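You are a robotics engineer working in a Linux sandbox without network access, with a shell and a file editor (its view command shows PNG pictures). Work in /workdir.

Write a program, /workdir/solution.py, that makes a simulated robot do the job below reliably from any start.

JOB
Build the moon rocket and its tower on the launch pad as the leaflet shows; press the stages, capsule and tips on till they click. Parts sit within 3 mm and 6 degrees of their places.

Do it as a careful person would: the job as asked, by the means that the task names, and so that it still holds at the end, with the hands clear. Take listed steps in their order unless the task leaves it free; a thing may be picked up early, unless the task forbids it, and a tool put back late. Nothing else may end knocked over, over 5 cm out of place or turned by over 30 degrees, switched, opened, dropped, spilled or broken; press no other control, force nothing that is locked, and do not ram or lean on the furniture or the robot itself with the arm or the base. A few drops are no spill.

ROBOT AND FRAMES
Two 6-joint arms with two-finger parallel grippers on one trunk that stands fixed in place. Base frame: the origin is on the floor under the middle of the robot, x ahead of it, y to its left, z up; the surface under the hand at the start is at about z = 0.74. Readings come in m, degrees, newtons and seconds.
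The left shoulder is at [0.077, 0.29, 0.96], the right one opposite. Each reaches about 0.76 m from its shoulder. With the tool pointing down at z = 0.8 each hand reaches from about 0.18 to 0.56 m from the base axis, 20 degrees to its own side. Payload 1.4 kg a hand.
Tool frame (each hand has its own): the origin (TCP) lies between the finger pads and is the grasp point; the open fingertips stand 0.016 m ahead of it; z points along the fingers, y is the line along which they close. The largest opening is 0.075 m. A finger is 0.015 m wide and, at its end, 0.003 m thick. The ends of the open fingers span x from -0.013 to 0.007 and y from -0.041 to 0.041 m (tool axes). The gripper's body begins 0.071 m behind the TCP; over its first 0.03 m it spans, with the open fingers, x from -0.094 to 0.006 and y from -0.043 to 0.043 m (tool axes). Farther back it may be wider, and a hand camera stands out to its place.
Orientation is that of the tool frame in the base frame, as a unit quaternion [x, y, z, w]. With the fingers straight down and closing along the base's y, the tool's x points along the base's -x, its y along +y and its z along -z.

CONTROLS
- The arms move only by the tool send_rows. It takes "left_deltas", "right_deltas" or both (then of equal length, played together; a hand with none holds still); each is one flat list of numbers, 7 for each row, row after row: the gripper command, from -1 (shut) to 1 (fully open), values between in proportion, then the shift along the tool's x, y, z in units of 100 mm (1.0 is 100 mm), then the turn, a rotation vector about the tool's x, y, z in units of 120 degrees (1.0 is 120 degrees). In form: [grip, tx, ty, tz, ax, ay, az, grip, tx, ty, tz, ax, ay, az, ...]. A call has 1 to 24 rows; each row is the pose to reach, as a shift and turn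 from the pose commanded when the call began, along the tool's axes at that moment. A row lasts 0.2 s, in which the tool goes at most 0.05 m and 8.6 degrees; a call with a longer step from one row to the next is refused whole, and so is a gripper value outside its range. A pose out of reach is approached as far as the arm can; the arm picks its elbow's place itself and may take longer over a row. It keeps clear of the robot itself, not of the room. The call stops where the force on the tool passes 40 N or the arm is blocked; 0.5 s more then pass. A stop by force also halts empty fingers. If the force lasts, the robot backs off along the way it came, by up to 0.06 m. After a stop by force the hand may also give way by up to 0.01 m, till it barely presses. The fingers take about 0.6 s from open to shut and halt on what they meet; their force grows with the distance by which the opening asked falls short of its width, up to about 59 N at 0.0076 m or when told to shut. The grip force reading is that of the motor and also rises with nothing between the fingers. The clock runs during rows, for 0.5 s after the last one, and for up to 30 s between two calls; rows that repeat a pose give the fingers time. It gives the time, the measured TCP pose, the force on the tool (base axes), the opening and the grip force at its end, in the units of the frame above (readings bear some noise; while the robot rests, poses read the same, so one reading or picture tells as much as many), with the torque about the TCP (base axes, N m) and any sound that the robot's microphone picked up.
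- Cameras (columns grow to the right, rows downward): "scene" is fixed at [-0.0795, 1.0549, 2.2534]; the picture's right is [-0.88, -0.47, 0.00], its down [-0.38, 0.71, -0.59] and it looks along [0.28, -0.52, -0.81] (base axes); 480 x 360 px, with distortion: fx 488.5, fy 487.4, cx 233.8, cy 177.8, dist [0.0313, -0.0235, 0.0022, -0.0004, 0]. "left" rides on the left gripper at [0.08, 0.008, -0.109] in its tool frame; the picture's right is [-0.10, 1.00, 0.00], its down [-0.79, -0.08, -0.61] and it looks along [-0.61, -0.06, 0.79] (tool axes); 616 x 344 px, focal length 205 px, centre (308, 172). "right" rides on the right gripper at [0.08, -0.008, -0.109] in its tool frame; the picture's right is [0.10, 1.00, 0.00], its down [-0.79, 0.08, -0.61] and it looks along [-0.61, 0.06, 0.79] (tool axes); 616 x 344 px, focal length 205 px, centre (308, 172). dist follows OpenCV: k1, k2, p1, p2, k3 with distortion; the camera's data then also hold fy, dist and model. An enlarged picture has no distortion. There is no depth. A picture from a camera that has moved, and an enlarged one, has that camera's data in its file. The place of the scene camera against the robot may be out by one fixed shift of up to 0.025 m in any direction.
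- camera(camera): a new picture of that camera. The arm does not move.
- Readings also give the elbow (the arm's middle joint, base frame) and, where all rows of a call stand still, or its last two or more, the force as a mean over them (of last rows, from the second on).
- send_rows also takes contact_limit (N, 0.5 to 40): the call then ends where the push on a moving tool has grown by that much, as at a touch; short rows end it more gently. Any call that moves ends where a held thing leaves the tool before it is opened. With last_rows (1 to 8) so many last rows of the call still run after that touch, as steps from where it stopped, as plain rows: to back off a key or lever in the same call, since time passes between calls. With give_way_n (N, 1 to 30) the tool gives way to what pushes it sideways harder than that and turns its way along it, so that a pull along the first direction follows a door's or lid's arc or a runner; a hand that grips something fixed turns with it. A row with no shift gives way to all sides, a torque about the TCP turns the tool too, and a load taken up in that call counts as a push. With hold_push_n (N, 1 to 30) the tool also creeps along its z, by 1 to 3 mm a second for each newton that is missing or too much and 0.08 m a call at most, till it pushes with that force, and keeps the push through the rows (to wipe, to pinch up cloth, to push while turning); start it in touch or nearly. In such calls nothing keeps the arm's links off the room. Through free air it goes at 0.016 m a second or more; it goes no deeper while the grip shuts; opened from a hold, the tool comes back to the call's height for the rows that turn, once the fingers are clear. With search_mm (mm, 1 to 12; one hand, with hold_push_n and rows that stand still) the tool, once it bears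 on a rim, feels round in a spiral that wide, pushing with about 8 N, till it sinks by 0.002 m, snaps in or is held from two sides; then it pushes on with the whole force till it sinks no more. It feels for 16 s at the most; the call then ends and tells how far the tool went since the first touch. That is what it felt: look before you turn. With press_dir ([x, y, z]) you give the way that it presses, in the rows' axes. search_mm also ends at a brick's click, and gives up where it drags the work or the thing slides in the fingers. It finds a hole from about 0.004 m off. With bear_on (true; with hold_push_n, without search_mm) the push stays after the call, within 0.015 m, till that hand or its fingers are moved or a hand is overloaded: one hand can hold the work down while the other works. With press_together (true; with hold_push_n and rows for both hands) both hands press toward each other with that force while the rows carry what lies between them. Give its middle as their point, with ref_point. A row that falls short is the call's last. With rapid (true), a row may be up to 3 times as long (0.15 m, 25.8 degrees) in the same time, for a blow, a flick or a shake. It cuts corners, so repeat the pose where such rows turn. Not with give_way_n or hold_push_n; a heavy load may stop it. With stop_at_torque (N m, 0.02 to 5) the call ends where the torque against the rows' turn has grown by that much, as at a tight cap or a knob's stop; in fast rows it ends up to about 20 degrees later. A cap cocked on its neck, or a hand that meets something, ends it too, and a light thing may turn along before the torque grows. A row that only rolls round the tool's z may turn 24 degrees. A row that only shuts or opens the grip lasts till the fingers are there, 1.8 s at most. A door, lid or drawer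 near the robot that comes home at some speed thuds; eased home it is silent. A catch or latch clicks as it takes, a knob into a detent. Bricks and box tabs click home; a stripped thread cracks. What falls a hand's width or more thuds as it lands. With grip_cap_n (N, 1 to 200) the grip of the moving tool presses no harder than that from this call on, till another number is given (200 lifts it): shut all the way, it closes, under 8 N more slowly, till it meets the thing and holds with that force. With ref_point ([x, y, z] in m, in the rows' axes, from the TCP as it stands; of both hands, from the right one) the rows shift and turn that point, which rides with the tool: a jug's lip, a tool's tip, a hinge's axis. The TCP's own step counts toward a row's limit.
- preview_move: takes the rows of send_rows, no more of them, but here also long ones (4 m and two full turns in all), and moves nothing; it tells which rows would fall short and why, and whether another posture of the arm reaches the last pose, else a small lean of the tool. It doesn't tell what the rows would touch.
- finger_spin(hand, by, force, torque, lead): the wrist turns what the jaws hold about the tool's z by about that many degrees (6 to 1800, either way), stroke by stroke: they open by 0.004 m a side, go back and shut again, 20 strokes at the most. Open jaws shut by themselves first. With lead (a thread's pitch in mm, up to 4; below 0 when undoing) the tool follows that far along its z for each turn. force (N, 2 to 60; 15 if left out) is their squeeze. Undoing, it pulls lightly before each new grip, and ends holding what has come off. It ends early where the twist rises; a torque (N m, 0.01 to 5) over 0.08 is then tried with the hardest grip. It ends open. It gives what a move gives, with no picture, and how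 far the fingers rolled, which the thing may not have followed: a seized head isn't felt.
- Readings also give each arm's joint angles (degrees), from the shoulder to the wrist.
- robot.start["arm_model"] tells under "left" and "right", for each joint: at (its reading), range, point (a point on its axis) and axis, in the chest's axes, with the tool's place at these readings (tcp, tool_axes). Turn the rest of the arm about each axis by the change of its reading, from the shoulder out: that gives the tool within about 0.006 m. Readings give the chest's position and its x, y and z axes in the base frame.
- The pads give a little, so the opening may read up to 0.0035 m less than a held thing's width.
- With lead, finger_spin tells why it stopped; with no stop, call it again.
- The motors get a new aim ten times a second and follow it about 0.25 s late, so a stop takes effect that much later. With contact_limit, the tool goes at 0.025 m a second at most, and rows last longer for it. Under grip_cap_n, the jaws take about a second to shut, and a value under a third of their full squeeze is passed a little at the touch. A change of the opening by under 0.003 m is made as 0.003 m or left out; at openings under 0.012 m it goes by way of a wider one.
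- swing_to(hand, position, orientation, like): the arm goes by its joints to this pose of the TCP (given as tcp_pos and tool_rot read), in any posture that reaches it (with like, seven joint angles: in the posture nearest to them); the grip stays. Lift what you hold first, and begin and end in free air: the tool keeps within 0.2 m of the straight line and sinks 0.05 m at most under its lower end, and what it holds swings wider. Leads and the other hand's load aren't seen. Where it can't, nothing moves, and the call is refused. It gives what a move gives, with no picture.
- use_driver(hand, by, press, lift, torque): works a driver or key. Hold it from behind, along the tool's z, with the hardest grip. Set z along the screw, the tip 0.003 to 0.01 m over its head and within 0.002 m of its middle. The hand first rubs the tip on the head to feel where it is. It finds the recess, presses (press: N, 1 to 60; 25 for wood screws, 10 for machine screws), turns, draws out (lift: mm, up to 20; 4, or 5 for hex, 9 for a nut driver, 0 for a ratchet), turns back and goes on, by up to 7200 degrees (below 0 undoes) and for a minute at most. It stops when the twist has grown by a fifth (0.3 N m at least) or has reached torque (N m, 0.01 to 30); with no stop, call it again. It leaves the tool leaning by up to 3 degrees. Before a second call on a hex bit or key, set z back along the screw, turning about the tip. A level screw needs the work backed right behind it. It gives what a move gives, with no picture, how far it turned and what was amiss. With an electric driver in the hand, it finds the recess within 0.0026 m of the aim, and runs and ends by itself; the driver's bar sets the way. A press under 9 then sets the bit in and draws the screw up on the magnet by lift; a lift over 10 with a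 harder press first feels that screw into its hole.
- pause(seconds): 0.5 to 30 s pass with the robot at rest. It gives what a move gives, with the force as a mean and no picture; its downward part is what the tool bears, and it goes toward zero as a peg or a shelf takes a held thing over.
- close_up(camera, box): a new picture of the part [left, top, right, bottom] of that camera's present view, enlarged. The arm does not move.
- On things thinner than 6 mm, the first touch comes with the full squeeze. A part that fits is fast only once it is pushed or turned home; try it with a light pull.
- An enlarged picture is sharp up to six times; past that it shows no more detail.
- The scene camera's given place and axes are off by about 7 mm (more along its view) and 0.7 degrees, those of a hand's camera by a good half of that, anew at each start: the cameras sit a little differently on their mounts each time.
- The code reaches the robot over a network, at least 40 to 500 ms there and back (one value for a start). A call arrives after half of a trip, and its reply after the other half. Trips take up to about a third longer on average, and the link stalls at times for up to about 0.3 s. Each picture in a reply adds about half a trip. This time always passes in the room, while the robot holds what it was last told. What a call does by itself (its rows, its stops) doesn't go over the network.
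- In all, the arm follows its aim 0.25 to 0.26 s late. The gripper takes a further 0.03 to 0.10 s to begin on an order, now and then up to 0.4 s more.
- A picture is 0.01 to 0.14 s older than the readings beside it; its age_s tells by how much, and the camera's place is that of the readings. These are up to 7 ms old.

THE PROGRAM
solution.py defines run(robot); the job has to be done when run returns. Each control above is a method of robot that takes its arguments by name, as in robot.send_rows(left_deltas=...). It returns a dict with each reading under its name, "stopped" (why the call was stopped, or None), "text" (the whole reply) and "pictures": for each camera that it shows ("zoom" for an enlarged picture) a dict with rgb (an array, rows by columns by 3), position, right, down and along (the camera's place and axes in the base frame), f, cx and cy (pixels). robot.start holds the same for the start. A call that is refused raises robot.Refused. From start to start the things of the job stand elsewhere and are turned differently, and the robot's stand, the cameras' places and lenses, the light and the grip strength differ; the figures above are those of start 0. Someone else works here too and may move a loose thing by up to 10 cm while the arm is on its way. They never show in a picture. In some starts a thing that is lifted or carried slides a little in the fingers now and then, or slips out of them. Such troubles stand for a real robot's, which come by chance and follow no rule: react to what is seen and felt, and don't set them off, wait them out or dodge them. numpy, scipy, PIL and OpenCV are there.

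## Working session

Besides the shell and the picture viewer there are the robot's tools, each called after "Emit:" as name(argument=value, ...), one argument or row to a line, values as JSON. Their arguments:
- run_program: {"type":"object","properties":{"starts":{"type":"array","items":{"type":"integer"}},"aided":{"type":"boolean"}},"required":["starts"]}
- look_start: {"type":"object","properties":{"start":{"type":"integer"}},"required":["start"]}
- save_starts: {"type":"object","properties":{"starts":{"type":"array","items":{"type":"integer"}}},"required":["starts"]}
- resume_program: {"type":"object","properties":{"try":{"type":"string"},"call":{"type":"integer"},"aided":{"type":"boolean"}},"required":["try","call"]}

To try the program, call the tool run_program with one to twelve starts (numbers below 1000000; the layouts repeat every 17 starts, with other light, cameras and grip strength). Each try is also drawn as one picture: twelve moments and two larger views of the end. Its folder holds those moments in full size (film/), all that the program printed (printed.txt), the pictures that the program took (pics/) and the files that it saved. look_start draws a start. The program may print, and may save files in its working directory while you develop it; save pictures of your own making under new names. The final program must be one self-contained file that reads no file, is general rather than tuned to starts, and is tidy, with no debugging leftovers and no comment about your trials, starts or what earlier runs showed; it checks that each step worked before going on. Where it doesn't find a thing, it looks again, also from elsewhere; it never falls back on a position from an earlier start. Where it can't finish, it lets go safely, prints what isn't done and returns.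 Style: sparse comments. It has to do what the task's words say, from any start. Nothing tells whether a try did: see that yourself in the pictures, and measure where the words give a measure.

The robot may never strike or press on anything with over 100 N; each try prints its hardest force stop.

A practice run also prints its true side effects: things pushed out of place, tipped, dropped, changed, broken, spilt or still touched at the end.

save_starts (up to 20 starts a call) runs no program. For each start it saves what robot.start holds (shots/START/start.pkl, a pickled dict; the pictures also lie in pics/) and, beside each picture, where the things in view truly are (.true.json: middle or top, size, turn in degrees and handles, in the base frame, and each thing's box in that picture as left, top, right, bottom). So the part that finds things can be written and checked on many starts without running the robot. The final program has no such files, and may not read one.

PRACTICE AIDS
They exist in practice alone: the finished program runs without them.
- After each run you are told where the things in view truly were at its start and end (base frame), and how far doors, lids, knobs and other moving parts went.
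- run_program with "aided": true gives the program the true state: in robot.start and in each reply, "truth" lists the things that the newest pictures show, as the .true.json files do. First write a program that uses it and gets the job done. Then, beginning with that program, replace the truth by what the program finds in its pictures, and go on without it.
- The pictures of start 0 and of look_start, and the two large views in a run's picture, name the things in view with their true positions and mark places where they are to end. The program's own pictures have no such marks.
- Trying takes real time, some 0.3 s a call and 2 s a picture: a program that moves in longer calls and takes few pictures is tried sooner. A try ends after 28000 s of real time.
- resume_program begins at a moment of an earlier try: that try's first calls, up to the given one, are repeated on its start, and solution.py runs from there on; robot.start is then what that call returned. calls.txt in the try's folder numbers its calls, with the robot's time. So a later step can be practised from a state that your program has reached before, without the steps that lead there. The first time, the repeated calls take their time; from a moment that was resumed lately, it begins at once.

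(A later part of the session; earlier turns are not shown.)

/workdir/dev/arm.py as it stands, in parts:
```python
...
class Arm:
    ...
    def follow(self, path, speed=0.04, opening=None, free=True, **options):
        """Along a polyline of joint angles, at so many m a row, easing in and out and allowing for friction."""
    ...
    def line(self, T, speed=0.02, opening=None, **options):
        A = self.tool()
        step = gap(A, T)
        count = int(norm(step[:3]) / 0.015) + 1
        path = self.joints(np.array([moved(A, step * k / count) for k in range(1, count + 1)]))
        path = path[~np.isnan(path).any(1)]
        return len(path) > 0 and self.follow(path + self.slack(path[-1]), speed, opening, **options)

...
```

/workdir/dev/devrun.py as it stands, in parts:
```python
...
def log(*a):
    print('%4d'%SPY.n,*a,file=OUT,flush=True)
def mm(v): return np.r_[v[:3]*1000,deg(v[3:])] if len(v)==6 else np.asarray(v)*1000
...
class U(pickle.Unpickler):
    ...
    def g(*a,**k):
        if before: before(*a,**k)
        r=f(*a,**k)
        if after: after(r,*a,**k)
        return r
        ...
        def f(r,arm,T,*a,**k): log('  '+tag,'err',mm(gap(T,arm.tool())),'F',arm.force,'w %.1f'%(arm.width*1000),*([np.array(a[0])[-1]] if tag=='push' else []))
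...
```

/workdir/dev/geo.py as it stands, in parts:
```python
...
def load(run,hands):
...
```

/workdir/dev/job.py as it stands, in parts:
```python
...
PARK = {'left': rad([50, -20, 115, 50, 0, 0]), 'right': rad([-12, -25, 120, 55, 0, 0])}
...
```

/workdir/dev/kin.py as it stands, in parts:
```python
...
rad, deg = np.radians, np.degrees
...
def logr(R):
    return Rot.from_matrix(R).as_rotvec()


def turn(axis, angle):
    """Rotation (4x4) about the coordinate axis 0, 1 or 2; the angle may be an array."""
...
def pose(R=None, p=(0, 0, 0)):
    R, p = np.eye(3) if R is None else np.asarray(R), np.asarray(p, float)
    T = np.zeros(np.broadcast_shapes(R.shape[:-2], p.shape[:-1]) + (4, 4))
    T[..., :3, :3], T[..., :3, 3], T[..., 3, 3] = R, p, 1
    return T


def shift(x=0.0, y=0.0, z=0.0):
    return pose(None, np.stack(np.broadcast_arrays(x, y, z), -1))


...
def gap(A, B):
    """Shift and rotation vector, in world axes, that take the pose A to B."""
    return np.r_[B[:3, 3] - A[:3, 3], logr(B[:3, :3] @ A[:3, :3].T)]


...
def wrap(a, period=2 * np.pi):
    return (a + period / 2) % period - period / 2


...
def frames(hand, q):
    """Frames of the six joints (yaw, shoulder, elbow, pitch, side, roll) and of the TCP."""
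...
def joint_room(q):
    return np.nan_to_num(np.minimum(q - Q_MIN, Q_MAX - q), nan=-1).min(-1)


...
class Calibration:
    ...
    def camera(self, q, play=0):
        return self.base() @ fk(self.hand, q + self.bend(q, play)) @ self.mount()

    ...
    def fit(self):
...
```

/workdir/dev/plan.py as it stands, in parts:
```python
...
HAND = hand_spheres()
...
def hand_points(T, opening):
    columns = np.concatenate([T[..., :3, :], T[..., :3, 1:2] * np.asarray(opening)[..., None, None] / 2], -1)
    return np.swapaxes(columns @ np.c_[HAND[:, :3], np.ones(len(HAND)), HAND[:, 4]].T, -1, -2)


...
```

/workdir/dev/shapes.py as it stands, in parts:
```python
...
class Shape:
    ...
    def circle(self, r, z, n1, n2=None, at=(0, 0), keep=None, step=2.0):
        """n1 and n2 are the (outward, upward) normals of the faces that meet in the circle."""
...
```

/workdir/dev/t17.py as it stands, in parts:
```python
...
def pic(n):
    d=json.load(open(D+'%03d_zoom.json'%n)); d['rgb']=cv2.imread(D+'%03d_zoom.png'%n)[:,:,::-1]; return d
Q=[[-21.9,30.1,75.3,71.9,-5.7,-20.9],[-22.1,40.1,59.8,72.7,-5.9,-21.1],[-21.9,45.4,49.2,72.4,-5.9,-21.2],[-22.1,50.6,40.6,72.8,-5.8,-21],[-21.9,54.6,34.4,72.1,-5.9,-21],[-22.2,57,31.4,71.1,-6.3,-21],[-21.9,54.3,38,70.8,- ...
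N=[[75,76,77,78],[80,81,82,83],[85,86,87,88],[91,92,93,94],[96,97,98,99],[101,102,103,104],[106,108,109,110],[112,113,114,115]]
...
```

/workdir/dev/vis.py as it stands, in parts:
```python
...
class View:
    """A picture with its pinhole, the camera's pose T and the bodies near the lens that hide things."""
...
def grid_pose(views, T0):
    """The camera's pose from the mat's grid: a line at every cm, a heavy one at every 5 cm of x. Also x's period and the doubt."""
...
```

```bash
cd /workdir/dev; sed -i '/^print(.----.)/,$d' t17.py; cat >> t17.py <<'E'
print('----')
import kin
extra=[]
for b in range(6):
    q=rad(Q[b]); C=arm.cal.camera(q); f=grid_pose([View(pic(n),C,arm.cast) for n in N[b]],C); extra.append((q,np.array([-1 if b<2 else 0,1,-1,0,0,0.]),*f))
def report(cal):
    for q,play,seen,xp,cov in cal.seen:
        e=gap(cal.camera(q,play),seen); e[0]=wrap(e[0],xp); e[1]=wrap(e[1],0.01); print('  ',deg(q).round(),mm(e),xp)
    print(deg(cal.p[6:12]),cal.p[:3]*1000,deg(cal.p[3:6]),cal.p[12:15]*1000,deg(cal.p[15:18]),deg(cal.p[18:24])*10)
report(arm.cal)
arm.cal.seen+=extra
for k in range(3): arm.cal.fit()
report(arm.cal)
arm.cal.SPREAD=arm.cal.SPREAD.copy(); arm.cal.SPREAD[7:9]=rad(3)
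for k in range(3): arm.cal.fit()
report(arm.cal)
E
python3 t17.py | sed -n '/----/,$p'
```

```text
----
   [ 15.  -1. 101.  70. -10.  35.] [ 0.1  0.  -0.3  0.  -0.1 -0. ] 0.05
   [-40.  20.  80.  80. -30. 105.] [ 0.2 -0.1  0.2  0.1  0.1  0.1] 0.05
   [ 25.  30.  65.  80. -10. 100.] [-0.6  0.4 -1.1 -0.1 -0.1  0. ] 0.05
   [ 20.  30.  60.  80.   0. -40.] [-0.2  0.3 -0.   0.   0.  -0.1] 0.05
   [  30.   25.   80.   75.   35. -100.] [-0.2  0.3  0.1 -0.  -0.  -0. ] 0.05
   [-20. -16. 110.  55.   0. -80.] [ 0.4 -0.4  0.1 -0.1  0.   0. ] 0.05
[ 0.   0.1 -0.4 -5.2  1.2 -0.6] [-32.4  -1.4   0.1] [ 0.2 -0.9  0.2] [-0.7 -0.5  5.1] [ 0.  -0.2 -0.2] [0.  0.5 0.4 2.7 7.  4.3]
   [ 15.  -1. 101.  70. -10.  35.] [ 0.5 -0.6 -0.8  0.1 -0.1  0.1] 0.05
   [-40.  20.  80.  80. -30. 105.] [ 0.4 -0.1 -0.3  0.1  0.1  0. ] 0.05
   [ 25.  30.  65.  80. -10. 100.] [-1.5  0.2 -1.6 -0.1 -0.2  0.1] 0.05
   [ 20.  30.  60.  80.   0. -40.] [ 1.   1.5  0.5 -0.   0.1 -0.1] 0.05
   [  30.   25.   80.   75.   35. -100.] [-1.5 -0.3 -0.  -0.2 -0.1  0. ] 0.05
   [-20. -16. 110.  55.   0. -80.] [ 3.  -1.2  0.1 -0.   0.1  0. ] 0.05
   [-22.  30.  75.  72.  -6. -21.] [ 0.1 -0.7  0.5 -0.1 -0.1 -0.1] 0.05
   [-22.  40.  60.  73.  -6. -21.] [ 0.4 -0.6  0.7 -0.  -0.1 -0. ] 0.05
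   [-22.  45.  49.  72.  -6. -21.] [ 0.  -0.6  0.5 -0.  -0.1 -0.1] 0.05
   [-22.  51.  41.  73.  -6. -21.] [-0.3  1.  -0.2  0.  -0.1  0.1] 0.05
   [-22.  55.  34.  72.  -6. -21.] [-2.   0.1 -0.6  0.  -0.1 -0.1] 0.05
   [-22.  57.  31.  71.  -6. -21.] [-3.4  2.9 -1.7  0.  -0.   0.2] 0.05
[-0.   0.1 -1.7 -3.9  1.1 -0.8] [-31.9   0.5  -7.9] [ 0.3 -0.8 -0.1] [-0.5  0.3  2.1] [-0.1 -0.3 -0.3] [0.  0.5 0.1 3.3 6.5 4.9]
   [ 15.  -1. 101.  70. -10.  35.] [-0.1 -0.9 -1.1  0.1 -0.1  0. ] 0.05
   [-40.  20.  80.  80. -30. 105.] [ 0.6 -0.2 -0.3  0.1  0.1  0.1] 0.05
   [ 25.  30.  65.  80. -10. 100.] [-0.9  0.4 -1.6 -0.1 -0.2  0.1] 0.05
   [ 20.  30.  60.  80.   0. -40.] [ 1.7  1.5  0.6 -0.   0.2 -0.1] 0.05
   [  30.   25.   80.   75.   35. -100.] [-2.1  0.2 -0.1 -0.2 -0.2 -0. ] 0.05
   [-20. -16. 110.  55.   0. -80.] [ 2.7 -1.2 -0.4 -0.   0.   0.1] 0.05
   [-22.  30.  75.  72.  -6. -21.] [-0.6 -0.4  0.5 -0.1 -0.1 -0.1] 0.05
   [-22.  40.  60.  73.  -6. -21.] [ 0.2 -0.5  0.7 -0.  -0.  -0. ] 0.05
   [-22.  45.  49.  72.  -6. -21.] [ 0.2 -0.6  0.6 -0.  -0.  -0.1] 0.05
   [-22.  51.  41.  73.  -6. -21.] [ 0.2  0.8 -0.1  0.  -0.1  0.1] 0.05
   [-22.  55.  34.  72.  -6. -21.] [-1.4 -0.1 -0.4  0.1 -0.1 -0.1] 0.05
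   [-22.  57.  31.  71.  -6. -21.] [-2.7  2.7 -1.6  0.   0.   0.2] 0.05
[-0.   0.3 -3.5 -2.5  1.1 -0.8] [-32.4   0.8 -11.6] [ 0.3 -0.8 -0.1] [-0.6 -0.7  4.2] [-0.1 -0.2 -0.3] [0.  0.5 0.5 2.8 7.  4.7]
```

```bash
cd /workdir/dev; sed -i '/^print(.----.)/,$d' t17.py; cat >> t17.py <<'E'
print('----')
for b in range(8):
    q=rad(Q[b]); p=pic(N[b][0]); Cr=pose(np.array([p['right'],p['down'],p['along']]).T,p['position'])
    M=inv(fk('left',q))@Cr; print(M[:3,3]*1000,deg(logr(M[:3,:3])))
E
python3 t17.py | sed -n '/----/,$p'; python3 - <<'E'
import pickle,numpy as np
d=pickle.load(open('/workdir/shots/2/start.pkl','rb'))
m=d['arm_model']['left']
print(m if not isinstance(m,dict) else '\n'.join('%s: %s'%(k,v) for k,v in m.items()))
E
```

```text
----
[  79.4    6.6 -110.9] [-28.4 -31.5  91.7]
[  79.5    6.6 -110.8] [-28.4 -31.4  91.7]
[  79.2    7.  -110.5] [-28.4 -31.4  91.7]
[  79.3    6.4 -110.3] [-28.4 -31.4  91.8]
[  79.5    6.7 -110.3] [-28.5 -31.4  91.7]
[  79.3    6.6 -110.1] [-28.4 -31.2  91.7]
[  79.4    6.8 -110. ] [-28.5 -31.3  91.7]
[  79.8    7.2 -110.5] [-28.4 -31.2  91.8]
at: [28.29, 11.21, 0.0, 94.8, 74.98, 89.76, 28.19]
range: [[-148.0, 173.0], [-88.0, 118.0], [0.0, 0.0], [2.0, 175.0], [-88.0, 88.0], [2.0, 178.0], [-118.0, 118.0]]
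point: [[0.06, 0.3, -0.0409], [0.0776, 0.2905, 0.0], [0.0776, 0.2905, 0.0], [0.1228, 0.2662, 0.259], [0.3448, 0.1467, 0.249], [0.3784, 0.1286, 0.1744], [0.343, 0.1475, 0.1398]]
axis: [[0.0, 0.0, -1.0], [0.4739, 0.8806, 0.0], [0.0, 0.0, 0.0], [0.4739, 0.8806, 0.0], [0.4739, 0.8806, 0.0], [0.8805, -0.4738, -0.0174], [0.0173, -0.0045, 0.9998]]
slides: [False, False, False, False, False, False, False]
tcp: [0.2968, 0.1482, 0.0095]
tool_axes: [[-0.9999, 0.0016, 0.0173], [0.0017, 1.0, 0.0045], [-0.0173, 0.0045, -0.9998]]
```

```bash
cd /workdir/dev; cat > t18.py <<'E'
import devrun,json,sys,re
from devrun import *
out=pickle.load(open('/workdir/runs/023_start2/prev.pkl','rb'))
rows=[]
for q,t in out:
    m=re.search(r'short: row ([\d, ]+)',t); bad=bool(m and '6' in m.group(1))
    F=frames('left',q); T=F[-1]; cam=T@MOUNT['left']
    H=hand_points(T,0.075); k=np.argmin(H[:,0]-HAND[:,3])
    why=re.search(r'row \d: ([^;]*)',t)
    rows.append((min(F[3][0,3],F[4][0,3],F[5][0,3]-0.0),bad,np.r_[F[3][:3,3],F[4][:3,3],F[5][:3,3],T[:3,3],cam[:3,3],H[k,0]-HAND[k,3]]*1000,why and why.group(1)[-12:]))
np.set_printoptions(precision=0)
for r in sorted(rows,key=lambda r:r[2][-1]): 
    if r[2][-1]<215 or r[1]: print(int(r[1]),r[2].astype(int),r[3] or '')
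E
python3 t18.py
```

```text
1 [ 100  -35  942  106  -88  891  107 -209  777   64 -216  783  -16 -141  864  -51] robot's body
1 [ 100   25 1060  100   19  986  146   14  826  105   24  814    2   55  898  -38] robot's body
1 [ 119  -26 1016  125  -56  949  127 -128  799   87 -110  790   19  -24  870  -22] robot's body
1 [122  26 942 113  63 879  19 120 753  20 160 771  92 198 881 -21] robot's body
1 [ 129  -28 1094  127  -21 1020  128   -4  855   91   19  857   29   58  971  -13] robot's body
1 [103  20 999 104  11 926  49 -14 771  36  27 769  58 123 863  -6] robot's body
1 [ 120   -7 1030  114   24  964  181  103  834  145  128  831   39  127  916   -5] robot's body
1 [  97  -83 1073   95  -61 1002   31  -21  853   72  -14  838  188  -36  906    1] robot's body
1 [ 119   11 1077  116   28 1005   52   51  853   45   93  862   82  157  977    1] robot's body
0 [ 121   -4 1148  125  -21 1076  146  -57  915  114  -28  904   49   53  991    3] 
1 [ 173  -25 1049  183  -53  981  166 -128  833  123 -121  834   56  -52  931   20] robot's body
1 [ 161    0 1059  178  -47 1006  166 -168  891  128 -150  877   72  -34  921   30] robot's body
1 [225  82 959 200 115 898 111 162 765  74 158 789  67 129 922  37] robot's body
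0 [  96  -77 1126   98 -108 1059  200 -156  935  220 -116  936  194  -17 1026   46] 
0 [ 197   20 1024  185   45  956  238  131  824  196  136  810   85   95  878   47] 
1 [272 108 919 226 150 879 100 216 792  73 184 806 106  87 896  47] robot's body
1 [122  32 963 133 -16 908 229 -97 799 204 -83 766  99   3 778  52] robot's body
1 [164 -29 947 150  14 889 174 124 767 151 154 789 100 138 914  53] robot's body
1 [230 -78 982 220 -56 912 136 -40 769 100 -30 792  91 -16 927  59] robot's body
1 [207  70 979 176 117 932 103 222 826 108 255 855 174 247 974  64] robot's body
1 [246   4 950 220  45 894 131 114 772 102  81 775 104 -18 867  69] robot's body
1 [125 -21 932 126 -25 858 248  -7 746 256  32 762 196  90 869  70] robot's body
1 [148 -20 934 140   9 868 256  86 776 232 123 777 116 141 846  70] robot's body
1 [203 -34 925 186   6 867 168 107 735 144 134 760 119 122 893  75] robot's body
0 [ 172   -7 1113  174  -11 1039  275   17  910  244    4  882  117  -30  917   78] 
1 [ 122  -86 1042  121  -78  969  163  -55  810  206  -56  821  255  -80  946   78] robot's body
1 [261  93 970 236 119 905 139 128 771 109 102 790 116  57 919  78] robot's body
0 [ 133 -108 1048  144 -172 1013  230 -294  939  211 -284  900  127 -180  878   79] 
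0 [ 128  -27 1104  136  -64 1040  259 -102  934  278  -63  943  237   27 1036   80] 
1 [279  61 928 243 100 877 134 159 766 101 138 786 113  67 902  80] robot's body
1 [289  67 917 248 108 872 116 149 778 118 190 793 215 241 874  80] robot's body
1 [146   0 918 132  48 865 229 157 783 250 166 821 229 106 941  80] robot's body
1 [ 130  -78 1019  137 -116  957  263 -156  855  281 -116  862  235  -21  948   81] robot's body
0 [ 146  -73 1122  150  -94 1052  285  -94  954  268  -62  930  151    2  956   92] 
1 [291 100 902 247 138 856 155 230 753 122 230 782 128 177 907  94] robot's body
1 [253  26 981 230  59 919 288 180 820 247 186 804 134 123 847  96] robot's body
0 [ 155 -109 1014  160 -131  944  279 -143  828  297 -105  843  256  -35  951  105] 
1 [ 225   14 1026  228    8  952  306   38  808  268   54  791  152   71  859  109] robot's body
0 [ 154   52 1062  172    4 1008  296  -48  910  275  -33  875  157   35  877  111] 
1 [248  97 973 209 139 926 155 259 824 172 289 851 245 265 963 112] robot's body
0 [ 184  -18 1031  206  -75  989  313 -168  903  283 -200  899  154 -192  943  115] 
0 [ 192  -24 1118  211  -72 1065  181 -195  957  163 -166  929  158  -31  946  116] 
1 [188   5 931 166  56 882 250 180 810 268 191 849 251 122 965 117] robot's body
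1 [277  89 995 247 118 935 268 245 829 235 231 805 155 125 835 120] robot's body
1 [262  50 991 281  26 924 277 -60 781 234 -54 779 159  20 864 121] robot's body
0 [240  78 960 269  42 902 297 -63 777 258 -82 784 166 -42 876 130] 
1 [ 222  -64 1053  214  -46  982  192   -8  821  221   24  825  294   53  936  131] robot's body
0 [ 186   68 1039  189   62  966  318  125  881  320  158  910  245  172 1022  131] 
0 [ 320   36 1037  296   60  972  311  169  847  268  164  838  179   91  910  143] 
0 [ 185 -103  961  202 -156  911  329 -218  824  343 -177  815  288  -62  862  145] 
0 [ 199   68 1020  227   22  970  333  -47  862  308  -34  828  196   43  839  149] 
0 [ 269   24 1042  303  -19  995  321 -153  896  277 -153  889  188  -61  935  150] 
0 [ 256    1 1132  274  -26 1066  350  -62  922  311  -71  904  189  -56  963  150] 
0 [ 242  -33 1071  244  -37  997  358   17  889  326   30  862  193   24  887  152] 
0 [ 201  -53 1069  220 -100 1016  352 -142  923  327 -142  887  196 -105  882  152] 
1 [ 186  -26  992  198  -55  925  230 -117  774  242  -77  760  249   34  837  156] robot's body
0 [ 282   -6 1108  293  -21 1037  346  -32  879  306  -21  865  200   12  943  158] 
0 [ 245  -51  969  273 -105  928  363 -211  837  327 -224  815  203 -170  832  160] 
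0 [ 295   56 1062  307   44  990  324    6  829  284  -11  829  197  -11  934  161] 
0 [220  44 969 210  61 898 277 145 771 309 160 798 327 123 928 163] 
0 [ 311   74 1041  320   66  968  307   15  811  269   -3  820  203    3  939  170] 
0 [226 -86 967 218 -68 896 261  -6 747 290  20 767 320  21 900 175] 
0 [ 204   36 1040  230  -11  991  310 -106  880  300  -78  848  238   41  866  181] 
0 [ 278    2 1118  293  -17 1048  385  -12  909  349   -1  886  226   24  938  183] 
0 [ 271   37 1018  307   -6  972  376 -117  868  338 -118  845  228  -43  867  184] 
0 [ 229  -39 1035  244  -68  969  386  -43  885  390   -4  905  310   46 1002  184] 
0 [ 247   73 1008  286   25  967  381  -75  876  349  -80  847  230  -14  850  185] 
0 [ 245    0 1076  237   12 1004  314   91  878  306  129  898  250  147 1021  189] 
0 [ 308   39 1146  330   16 1079  371  -43  930  330  -59  925  227  -39 1012  190] 
0 [ 336   43 1103  333   45 1029  289    7  873  261  -23  889  235  -47 1020  207] 
0 [ 241   43 1030  254   25  959  316    8  806  331   50  807  325  132  915  208] 
0 [ 276  109 1073  298   89 1006  414  153  905  383  163  875  249  146  892  209] 
0 [273  94 974 255 112 905 284 212 775 291 245 803 295 238 939 214] 
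0 [ 280   67 1105  313   32 1049  364  -68  927  337  -47  899  261   61  927  214] 
```

```bash
cd /workdir; cat > solution.py <<'E'
import sys
sys.path.insert(0,'/workdir/dev')
import devrun
from devrun import log,mm
from job import *
def main(robot,job,cfg):
    rng=np.random.default_rng(0); out=[]
    for arm in job.arms:
      arm.follow([rad([-10*SIDE[arm.hand],-10,100,50,0,0])]); n=0
      while n<350:
        t=rad(rng.uniform(0,75)); a=rng.uniform(-np.pi,np.pi)
        T=shift(rng.uniform(0.27,0.45),rng.uniform(-0.15,0.5)*SIDE[arm.hand],rng.choice([0.76,0.77,0.8,0.85]))@turn(2,a)@turn(1,np.pi+t)@turn(2,rng.choice([0,np.pi])+rng.normal(0,0.3))
        q=ik(arm.hand,T)
        if not joint_room(q)>rad(3): continue
        H=hand_points(T,0.05)
        if (H[:,2]-HAND[:,3]).min()<0.74 or min((H[:,0]-HAND[:,3]).min(),frames(arm.hand,q)[4][0,3]-0.04)>0.24: continue
        up=ik(arm.hand,shift(0.03,0,0.08)@T)
        if not joint_room(up)>0: continue
        D=inv(fk(arm.hand,arm.aim))@fk(arm.hand,np.vstack([np.linspace(arm.aim,up,6)[1:],q]))
        rows=np.c_[np.ones(len(D)),D[:,:3,3]/0.1,deg(logr(D[:,:3,:3]))/120]
        r=robot.preview_move(**{arm.hand+'_deltas':rows.ravel().tolist()})
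        out.append((arm.hand,q,r['text'])); n+=1
      arm.follow([PARK[arm.hand]])
    log(r)
    import pickle; pickle.dump(out,open('prev.pkl','wb'))
def run(robot): devrun.run(robot,main)
E
```

```text
(no output)
```

Emit:
resume_program(
  try="021_start2",
  call=63,
)

```text
start 2: the program ran to its end; ended at 112 s after 704 calls; force stops 0; side effects: none; picture: runs/024_start2/film.png
truly, at the start (base frame, m): launch pad middle [0.48, 0.104, 0.764], turned -90.0 degrees; tail unit middle [0.364, 0.014, 0.772], turned 73.0 degrees; tail fin middle [0.379, 0.363, 0.775], turned -90.0 degrees; short booster pair middle [0.317, 0.294, 0.816], turned -52.0 degrees; tail fin middle [0.379, 0.438, 0.775], turned -90.0 degrees; short booster pair middle [0.596, 0.469, 0.816], turned 175.0 degrees; booster yoke middle [0.347, -0.302, 0.754], turned -45.0 degrees; launch tower middle [0.57, -0.071, 0.833], turned -90.0 degrees; first stage middle [0.379, 0.494, 0.77], turned 56.0 degrees; red booster tip middle [0.279, -0.045, 0.751], turned 144.0 degrees; red booster tip middle [0.437, -0.028, 0.759], turned 114.0 degrees; red booster tip middle [0.457, -0.155, 0.759], turned -95.0 degrees; red booster tip middle [0.569, -0.169, 0.759], turned -38.0 degrees; second stage middle [0.601, 0.124, 0.768], turned 31.0 degrees; crew capsule middle [0.362, -0.184, 0.765], turned -149.0 degrees; nose spike middle [0.455, -0.074, 0.755], turned 2.0 degrees
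truly, at the end (base frame, m): launch pad middle [0.48, 0.104, 0.764], turned -90.0 degrees; tail unit middle [0.364, 0.014, 0.772], turned 73.0 degrees; tail fin middle [0.379, 0.363, 0.775], turned -90.0 degrees; short booster pair middle [0.317, 0.294, 0.816], turned -52.0 degrees; tail fin middle [0.379, 0.438, 0.775], turned -90.0 degrees; short booster pair middle [0.596, 0.469, 0.816], turned 175.0 degrees; booster yoke middle [0.347, -0.302, 0.754], turned -45.0 degrees; launch tower middle [0.57, -0.071, 0.833], turned -90.0 degrees; first stage middle [0.379, 0.494, 0.77], turned 56.0 degrees; red booster tip middle [0.279, -0.045, 0.751], turned 144.0 degrees; red booster tip middle [0.437, -0.028, 0.759], turned 114.0 degrees; red booster tip middle [0.457, -0.155, 0.759], turned -95.0 degrees; red booster tip middle [0.569, -0.169, 0.759], turned -38.0 degrees; second stage middle [0.601, 0.124, 0.768], turned 31.0 degrees; crew capsule middle [0.362, -0.184, 0.765], turned -149.0 degrees; nose spike middle [0.455, -0.074, 0.755], turned 2.0 degrees
```

```bash
cd /workdir/dev; tail -2 ../runs/024_start2/trace.txt | cut -c1-500; cat > t18.py <<'E'
import devrun,json,sys,re,collections
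from devrun import *
out=pickle.load(open('/workdir/runs/024_start2/prev.pkl','rb'))
rows=[]; why=collections.Counter()
for h,q,t in out:
    m=re.search(r'short: row ([\d, ]+)',t); bad=bool(m and '6' in m.group(1))
    w=re.search(r'row \d: ([^;]*)',t); why[h,m and m.group(1),w and w.group(1), 'no clear' in t]+=1
    rows.append((h,q,bad,t))
for k,v in why.most_common(): print(k,v)
im=np.full((600,1500,3),255,np.uint8)
for h,q,bad,t in rows:
    F=frames(h,q); T=F[-1]; cam=T@MOUNT[h]
    for k,p in enumerate((F[4][:3,3],F[5][:3,3],cam[:3,3])):
        cv2.circle(im,(int(500*k+p[0]*1200-50),int(600-(p[2]-0.7)*1400)),3,(0,0,255) if bad else (0,160,0),-1)
for k in range(3):
    for x in (0.1,0.2,0.3): cv2.line(im,(int(500*k+x*1200-50),0),(int(500*k+x*1200-50),600),(0,0,0),1)
for z in (0.8,0.9,1.0): cv2.line(im,(0,int(600-(z-0.7)*1400)),(1500,int(600-(z-0.7)*1400)),(0,0,0),1)
cv2.imwrite('/workdir/pics/a.png',im)
for h,q,bad,t in [r for r in rows if r[2]][:14]: print(h,deg(q).round(),mm(fk(h,q)[:3,3]).round(),t[:200])
E
python3 t18.py
```

```text
 767 {'stopped': None, 'text': 'every row is in reach', 'every row is in reach': '', 'pictures': {}}
 767 END t112 cpu4
('right', None, None, False) 324
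('left', None, None, False) 320
('left', '6 ', "the arm would meet the robot's body", True) 27
('right', '6 ', "the arm would meet the robot's body", True) 24
('left', '6 ', "the arm would meet the robot's body", False) 2
('left', '5, 6 ', "the arm would meet the robot's body", True) 1
('right', '5, 6 ', 'joint 3 at its end (1 is at the shoulder)', True) 1
('right', '5, 6 ', 'joint 6 at its end (1 is at the shoulder)', True) 1
left [-69.   4. 149.  11. -32. 110.] [273.  91. 850.] left hand would fall short: row 6 (row 6: the arm would meet the robot's body; short by 0.018 m and 0.0 degrees; no clear posture reaches the last pose from here; it does with the tool turned by [-1.0
left [  18.   -2.  166.    8.   23. -113.] [270. 261. 800.] left hand would fall short: row 6 (row 6: the arm would meet the robot's body; short by 0.03 m and 0.0 degrees; no clear posture reaches the last pose from here; it does with the tool turned by [2.0, 
left [-46.  15. 154.   4. -19.  81.] [277. 209. 770.] left hand would fall short: row 6 (row 6: the arm would meet the robot's body; short by 0.026 m and 0.0 degrees; no clear posture reaches the last pose from here; it does with the tool turned by [8.0,
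left [-69.  27. 129.   1. -55. -56.] [293.  19. 800.] left hand would fall short: row 6 (row 6: the arm would meet the robot's body; short by 0.083 m and 0.0 degrees; no clear posture reaches the last pose from here)
left [-67.  53. 112.  54. -51.  42.] [285. 148. 800.] left hand would fall short: row 6 (row 6: the arm would meet the robot's body; short by 0.032 m and 0.0 degrees; no clear posture reaches the last pose from here; it does with the tool turned by [5.0,
left [-74.  44.  80.  43. -48. -78.] [ 279. -135.  850.] left hand would fall short: row 6 (row 6: the arm would meet the robot's body; short by 0.009 m and 0.0 degrees; no clear posture reaches the last pose from here; it does with the tool turned by [-8.0
left [  56.   18.  154.   -3.   22. -104.] [281. 447. 770.] left hand would fall short: row 6 (row 6: the arm would meet the robot's body; short by 0.027 m and 0.0 degrees; another posture of the arm reaches the last pose)
left [-71.  34. 119. -19. -31. -36.] [ 274. -127.  800.] left hand would fall short: row 6 (row 6: the arm would meet the robot's body; short by 0.073 m and 0.0 degrees; no clear posture reaches the last pose from here; it does with the tool turned by [-18.
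left [-49.  18. 141.  18.  -5.  99.] [278. 141. 770.] left hand would fall short: row 6 (row 6: the arm would meet the robot's body; short by 0.012 m and 0.0 degrees; no clear posture reaches the last pose from here; it does with the tool turned by [13.0
left [-59.  34. 121.  -4. -27. -38.] [314. -26. 760.] left hand would fall short: row 6 (row 6: the arm would meet the robot's body; short by 0.007 m and 0.0 degrees; no clear posture reaches the last pose from here; it does with the tool turned by [-11.
left [-67.  18. 141.   6. -53. -83.] [274.  72. 800.] left hand would fall short: row 6 (row 6: the arm would meet the robot's body; short by 0.075 m and 0.0 degrees; no clear posture reaches the last pose from here; it does with the tool turned by [-10.
left [-83.  63.  67.  64. -60.  58.] [ 274. -104.  850.] left hand would fall short: row 6 (row 6: the arm would meet the robot's body; short by 0.044 m and 0.0 degrees; no clear posture reaches the last pose from here)
left [-59.  34. 112.  19. -13. -29.] [270. -19. 770.] left hand would fall short: row 6 (row 6: the arm would meet the robot's body; short by 0.017 m and 0.0 degrees; no clear posture reaches the last pose from here; it does with the tool turned by [-4.0
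left [-68.  21. 150. -56. -35. -22.] [287. -38. 850.] left hand would fall short: row 6 (row 6: the arm would meet the robot's body; short by 0.051 m and 0.0 degrees; no clear posture reaches the last pose from here; it does with the tool turned by [-11.
```

View /workdir/pics/a.png

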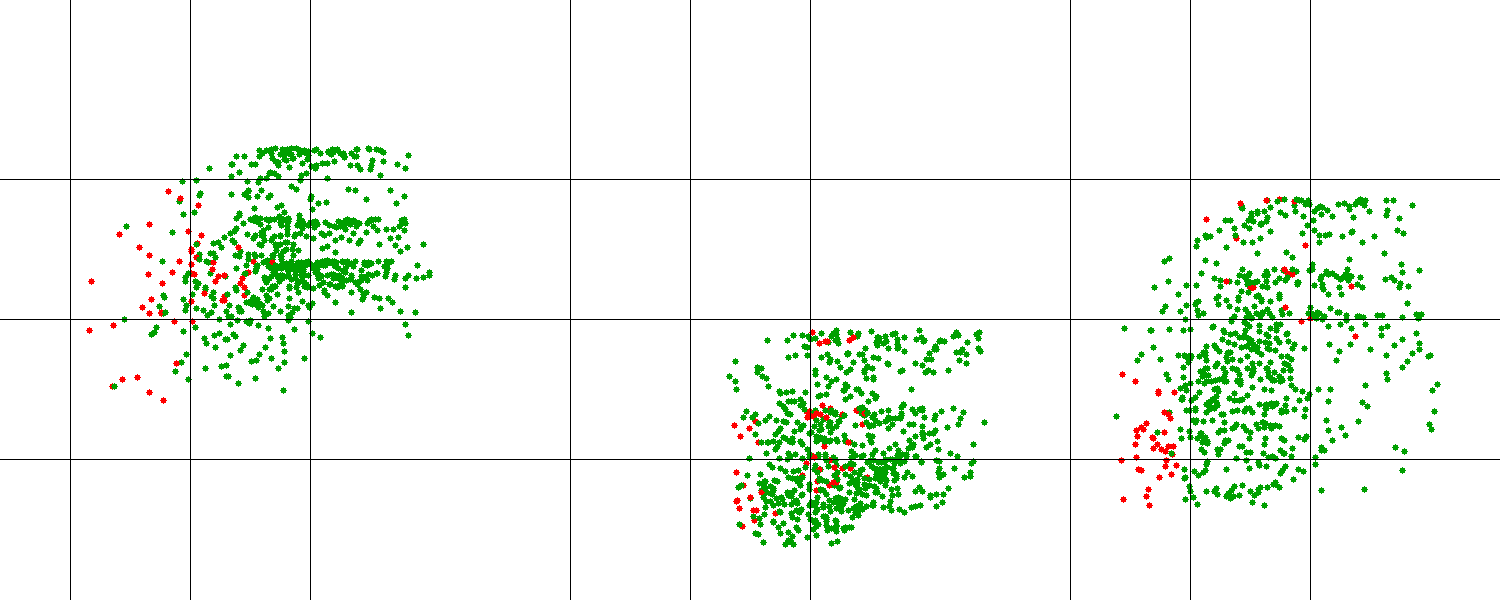

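```bash
cd /workdir/dev; cat > t19.py <<'E'
import devrun,json,sys,re,collections
from devrun import *
out=pickle.load(open('/workdir/runs/024_start2/prev.pkl','rb'))+[('left',q,t) for q,t in pickle.load(open('/workdir/runs/023_start2/prev.pkl','rb'))]
out.append(('left',rad([-63,33,117,0,-41,-52]),'short: row 6 body'))
R=[]
for h,q,t in out:
    m=re.search(r'short: row ([\d, ]+)',t); bad=bool(m and '6' in m.group(1) and 'body' in t)
    F=frames(h,q); T=F[-1]; cam=T@MOUNT[h]
    R.append((bad,deg(q),cam[:3,3],F[3][:3,3],F[4][:3,3],F[5][:3,3],h))
def rule(r): return (r[2][0]<0.197 and r[2][2]<0.9) or r[1][2]>140 or min(r[4][0],r[5][0])<0.19
print(sum(r[0] for r in R),sum(rule(r) for r in R if r[0]),sum(rule(r) for r in R if not r[0]),len(R))
for r in R:
    if r[0] and not rule(r): print(r[6],r[1].round(),*[(p*1000).round() for p in r[2:6]])
E
python3 t19.py; grep -n -A9 "368 PLAN" ../runs/021_start11/trace.txt | cut -c1-150
```

```text
91 88 232 793
left [-55.  14. 139.  24. -11. 107.] [334. 124. 924.] [ 203.   95. 1028.] [206.  91. 954.] [238.  99. 791.]
left [-66.  36.  96.  63.   2.  65.] [295.  54. 937.] [ 223.  -64. 1054.] [215. -47. 982.] [193.  -8. 822.]
left [-69.  36. 114.   6.  -3.  35.] [250.  35. 837.] [187. -27. 992.] [198. -55. 925.] [ 231. -118.  774.]
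372: 368 PLAN t600 cpu38 booster tip [367.  -30.1 762.8] left cost 4.1 w25 tilt -49->53 seat H[ 8.1  0.  18.5]
373- 369   go right [-12. -26. 120.  55.  -0.   0.]
374- 370   go left [-64.  26. 119.   5. -45. -58.]
375- 371   cal n25 [-0.2  0.2 -0.2  0.   0.  -0. ]
376- 372   fit measure booster tip sc 0.88 n 53 d [ 0.5 -0.1 -0.  -0.  -0.2  0.6] sd [0.8 0.1 0.4] true [ 0.6  0.2 -0.4] y110.0 t101
377- 373   line err [17.8  5.9 23.8 -2.5 -3.4  3.2] F [-0.9  1.3  0.4] w 44.9
378- 374   fit measure booster tip sc 0.88 n 49 d [-0.3  0.6 -0.3  0.   0.3 -0.2] sd [0.7 0.1 0.2] true [ 1.  -0.3 -0.1] y110.0 t101
379- 375   line err [14.6  1.2 24.4 -2.3 -3.3  2.3] F [-0.7  1.4 -0.2] w 44.9
380- 376   line err [14.2  0.7 24.5 -2.2 -3.3  2.2] F [-0.9  1.8  0.8] w 44.9
381- 377   line err [15.8  3.1 24.3 -1.9 -3.   2.4] F [-0.2  0.7  1.1] w 44.9
```

```bash
cd /workdir/dev; sed -i '/^print(.----.)/,$d' t17.py; cat >> t17.py <<'E'
print('----')
for b in (2,6,7):
    q=rad(Q[b]); C=arm.cal.camera(q)
    for n in N[b]:
        p=pic(n); res=[]
        for e in (0,2,-2,4,-4):
            C0=arm.cal.camera(q+rad(e)*np.eye(6)[3]); f=grid_pose([View(p,C0,arm.cast)],C0)
            if f: g=gap(C,f[0]); g[:2]=wrap(g[:2],0.01); res.append(mm(g)); break
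        print(b,n,p['position'],p['along'],p['age_s'],res)
E
python3 t17.py | sed -n '/----/,$p'
```

```text
----
2 85 [0.3938, 0.1313, 1.0291] [0.7853, -0.0512, -0.617] 0.021 [array([-3. ,  0.1, -0.4, -0.2, -0.1, -0.1])]
2 86 [0.3938, 0.1314, 1.0292] [0.7855, -0.0513, -0.6168] 0.021 [array([-2.9, -0.1, -0.3, -0.1, -0.1, -0.1])]
2 87 [0.3938, 0.1314, 1.0292] [0.7855, -0.0513, -0.6167] 0.054 []
2 88 [0.3938, 0.1314, 1.0292] [0.7855, -0.0513, -0.6167] 0.054 []
6 106 [0.4266, 0.1183, 1.0019] [0.8221, -0.0678, -0.5653] 0.021 [array([ 3.3,  1.4, -2.6,  0.1, -0. , -0.1])]
6 108 [0.427, 0.1181, 1.003] [0.8247, -0.0686, -0.5615] 0.054 [array([ 3.9,  1. , -1.8,  0.1, -0.2, -0.1])]
6 109 [0.4271, 0.1181, 1.0032] [0.8252, -0.0688, -0.5607] 0.054 []
6 110 [0.4271, 0.1181, 1.0032] [0.8252, -0.0688, -0.5607] 0.03 []
7 112 [0.39, 0.1325, 1.0235] [0.7701, -0.0485, -0.636] 0.041 [array([-4.6,  2.8, -3.6,  0.5,  0.9,  0.1])]
7 113 [0.3895, 0.1329, 1.0227] [0.7669, -0.047, -0.6401] 0.051 [array([-3.9,  2.3, -2.7,  0.4,  0.7,  0.1])]
7 114 [0.39, 0.1326, 1.0234] [0.7697, -0.0482, -0.6366] 0.051 []
7 115 [0.3906, 0.1325, 1.0239] [0.7716, -0.0491, -0.6342] 0.051 []
```

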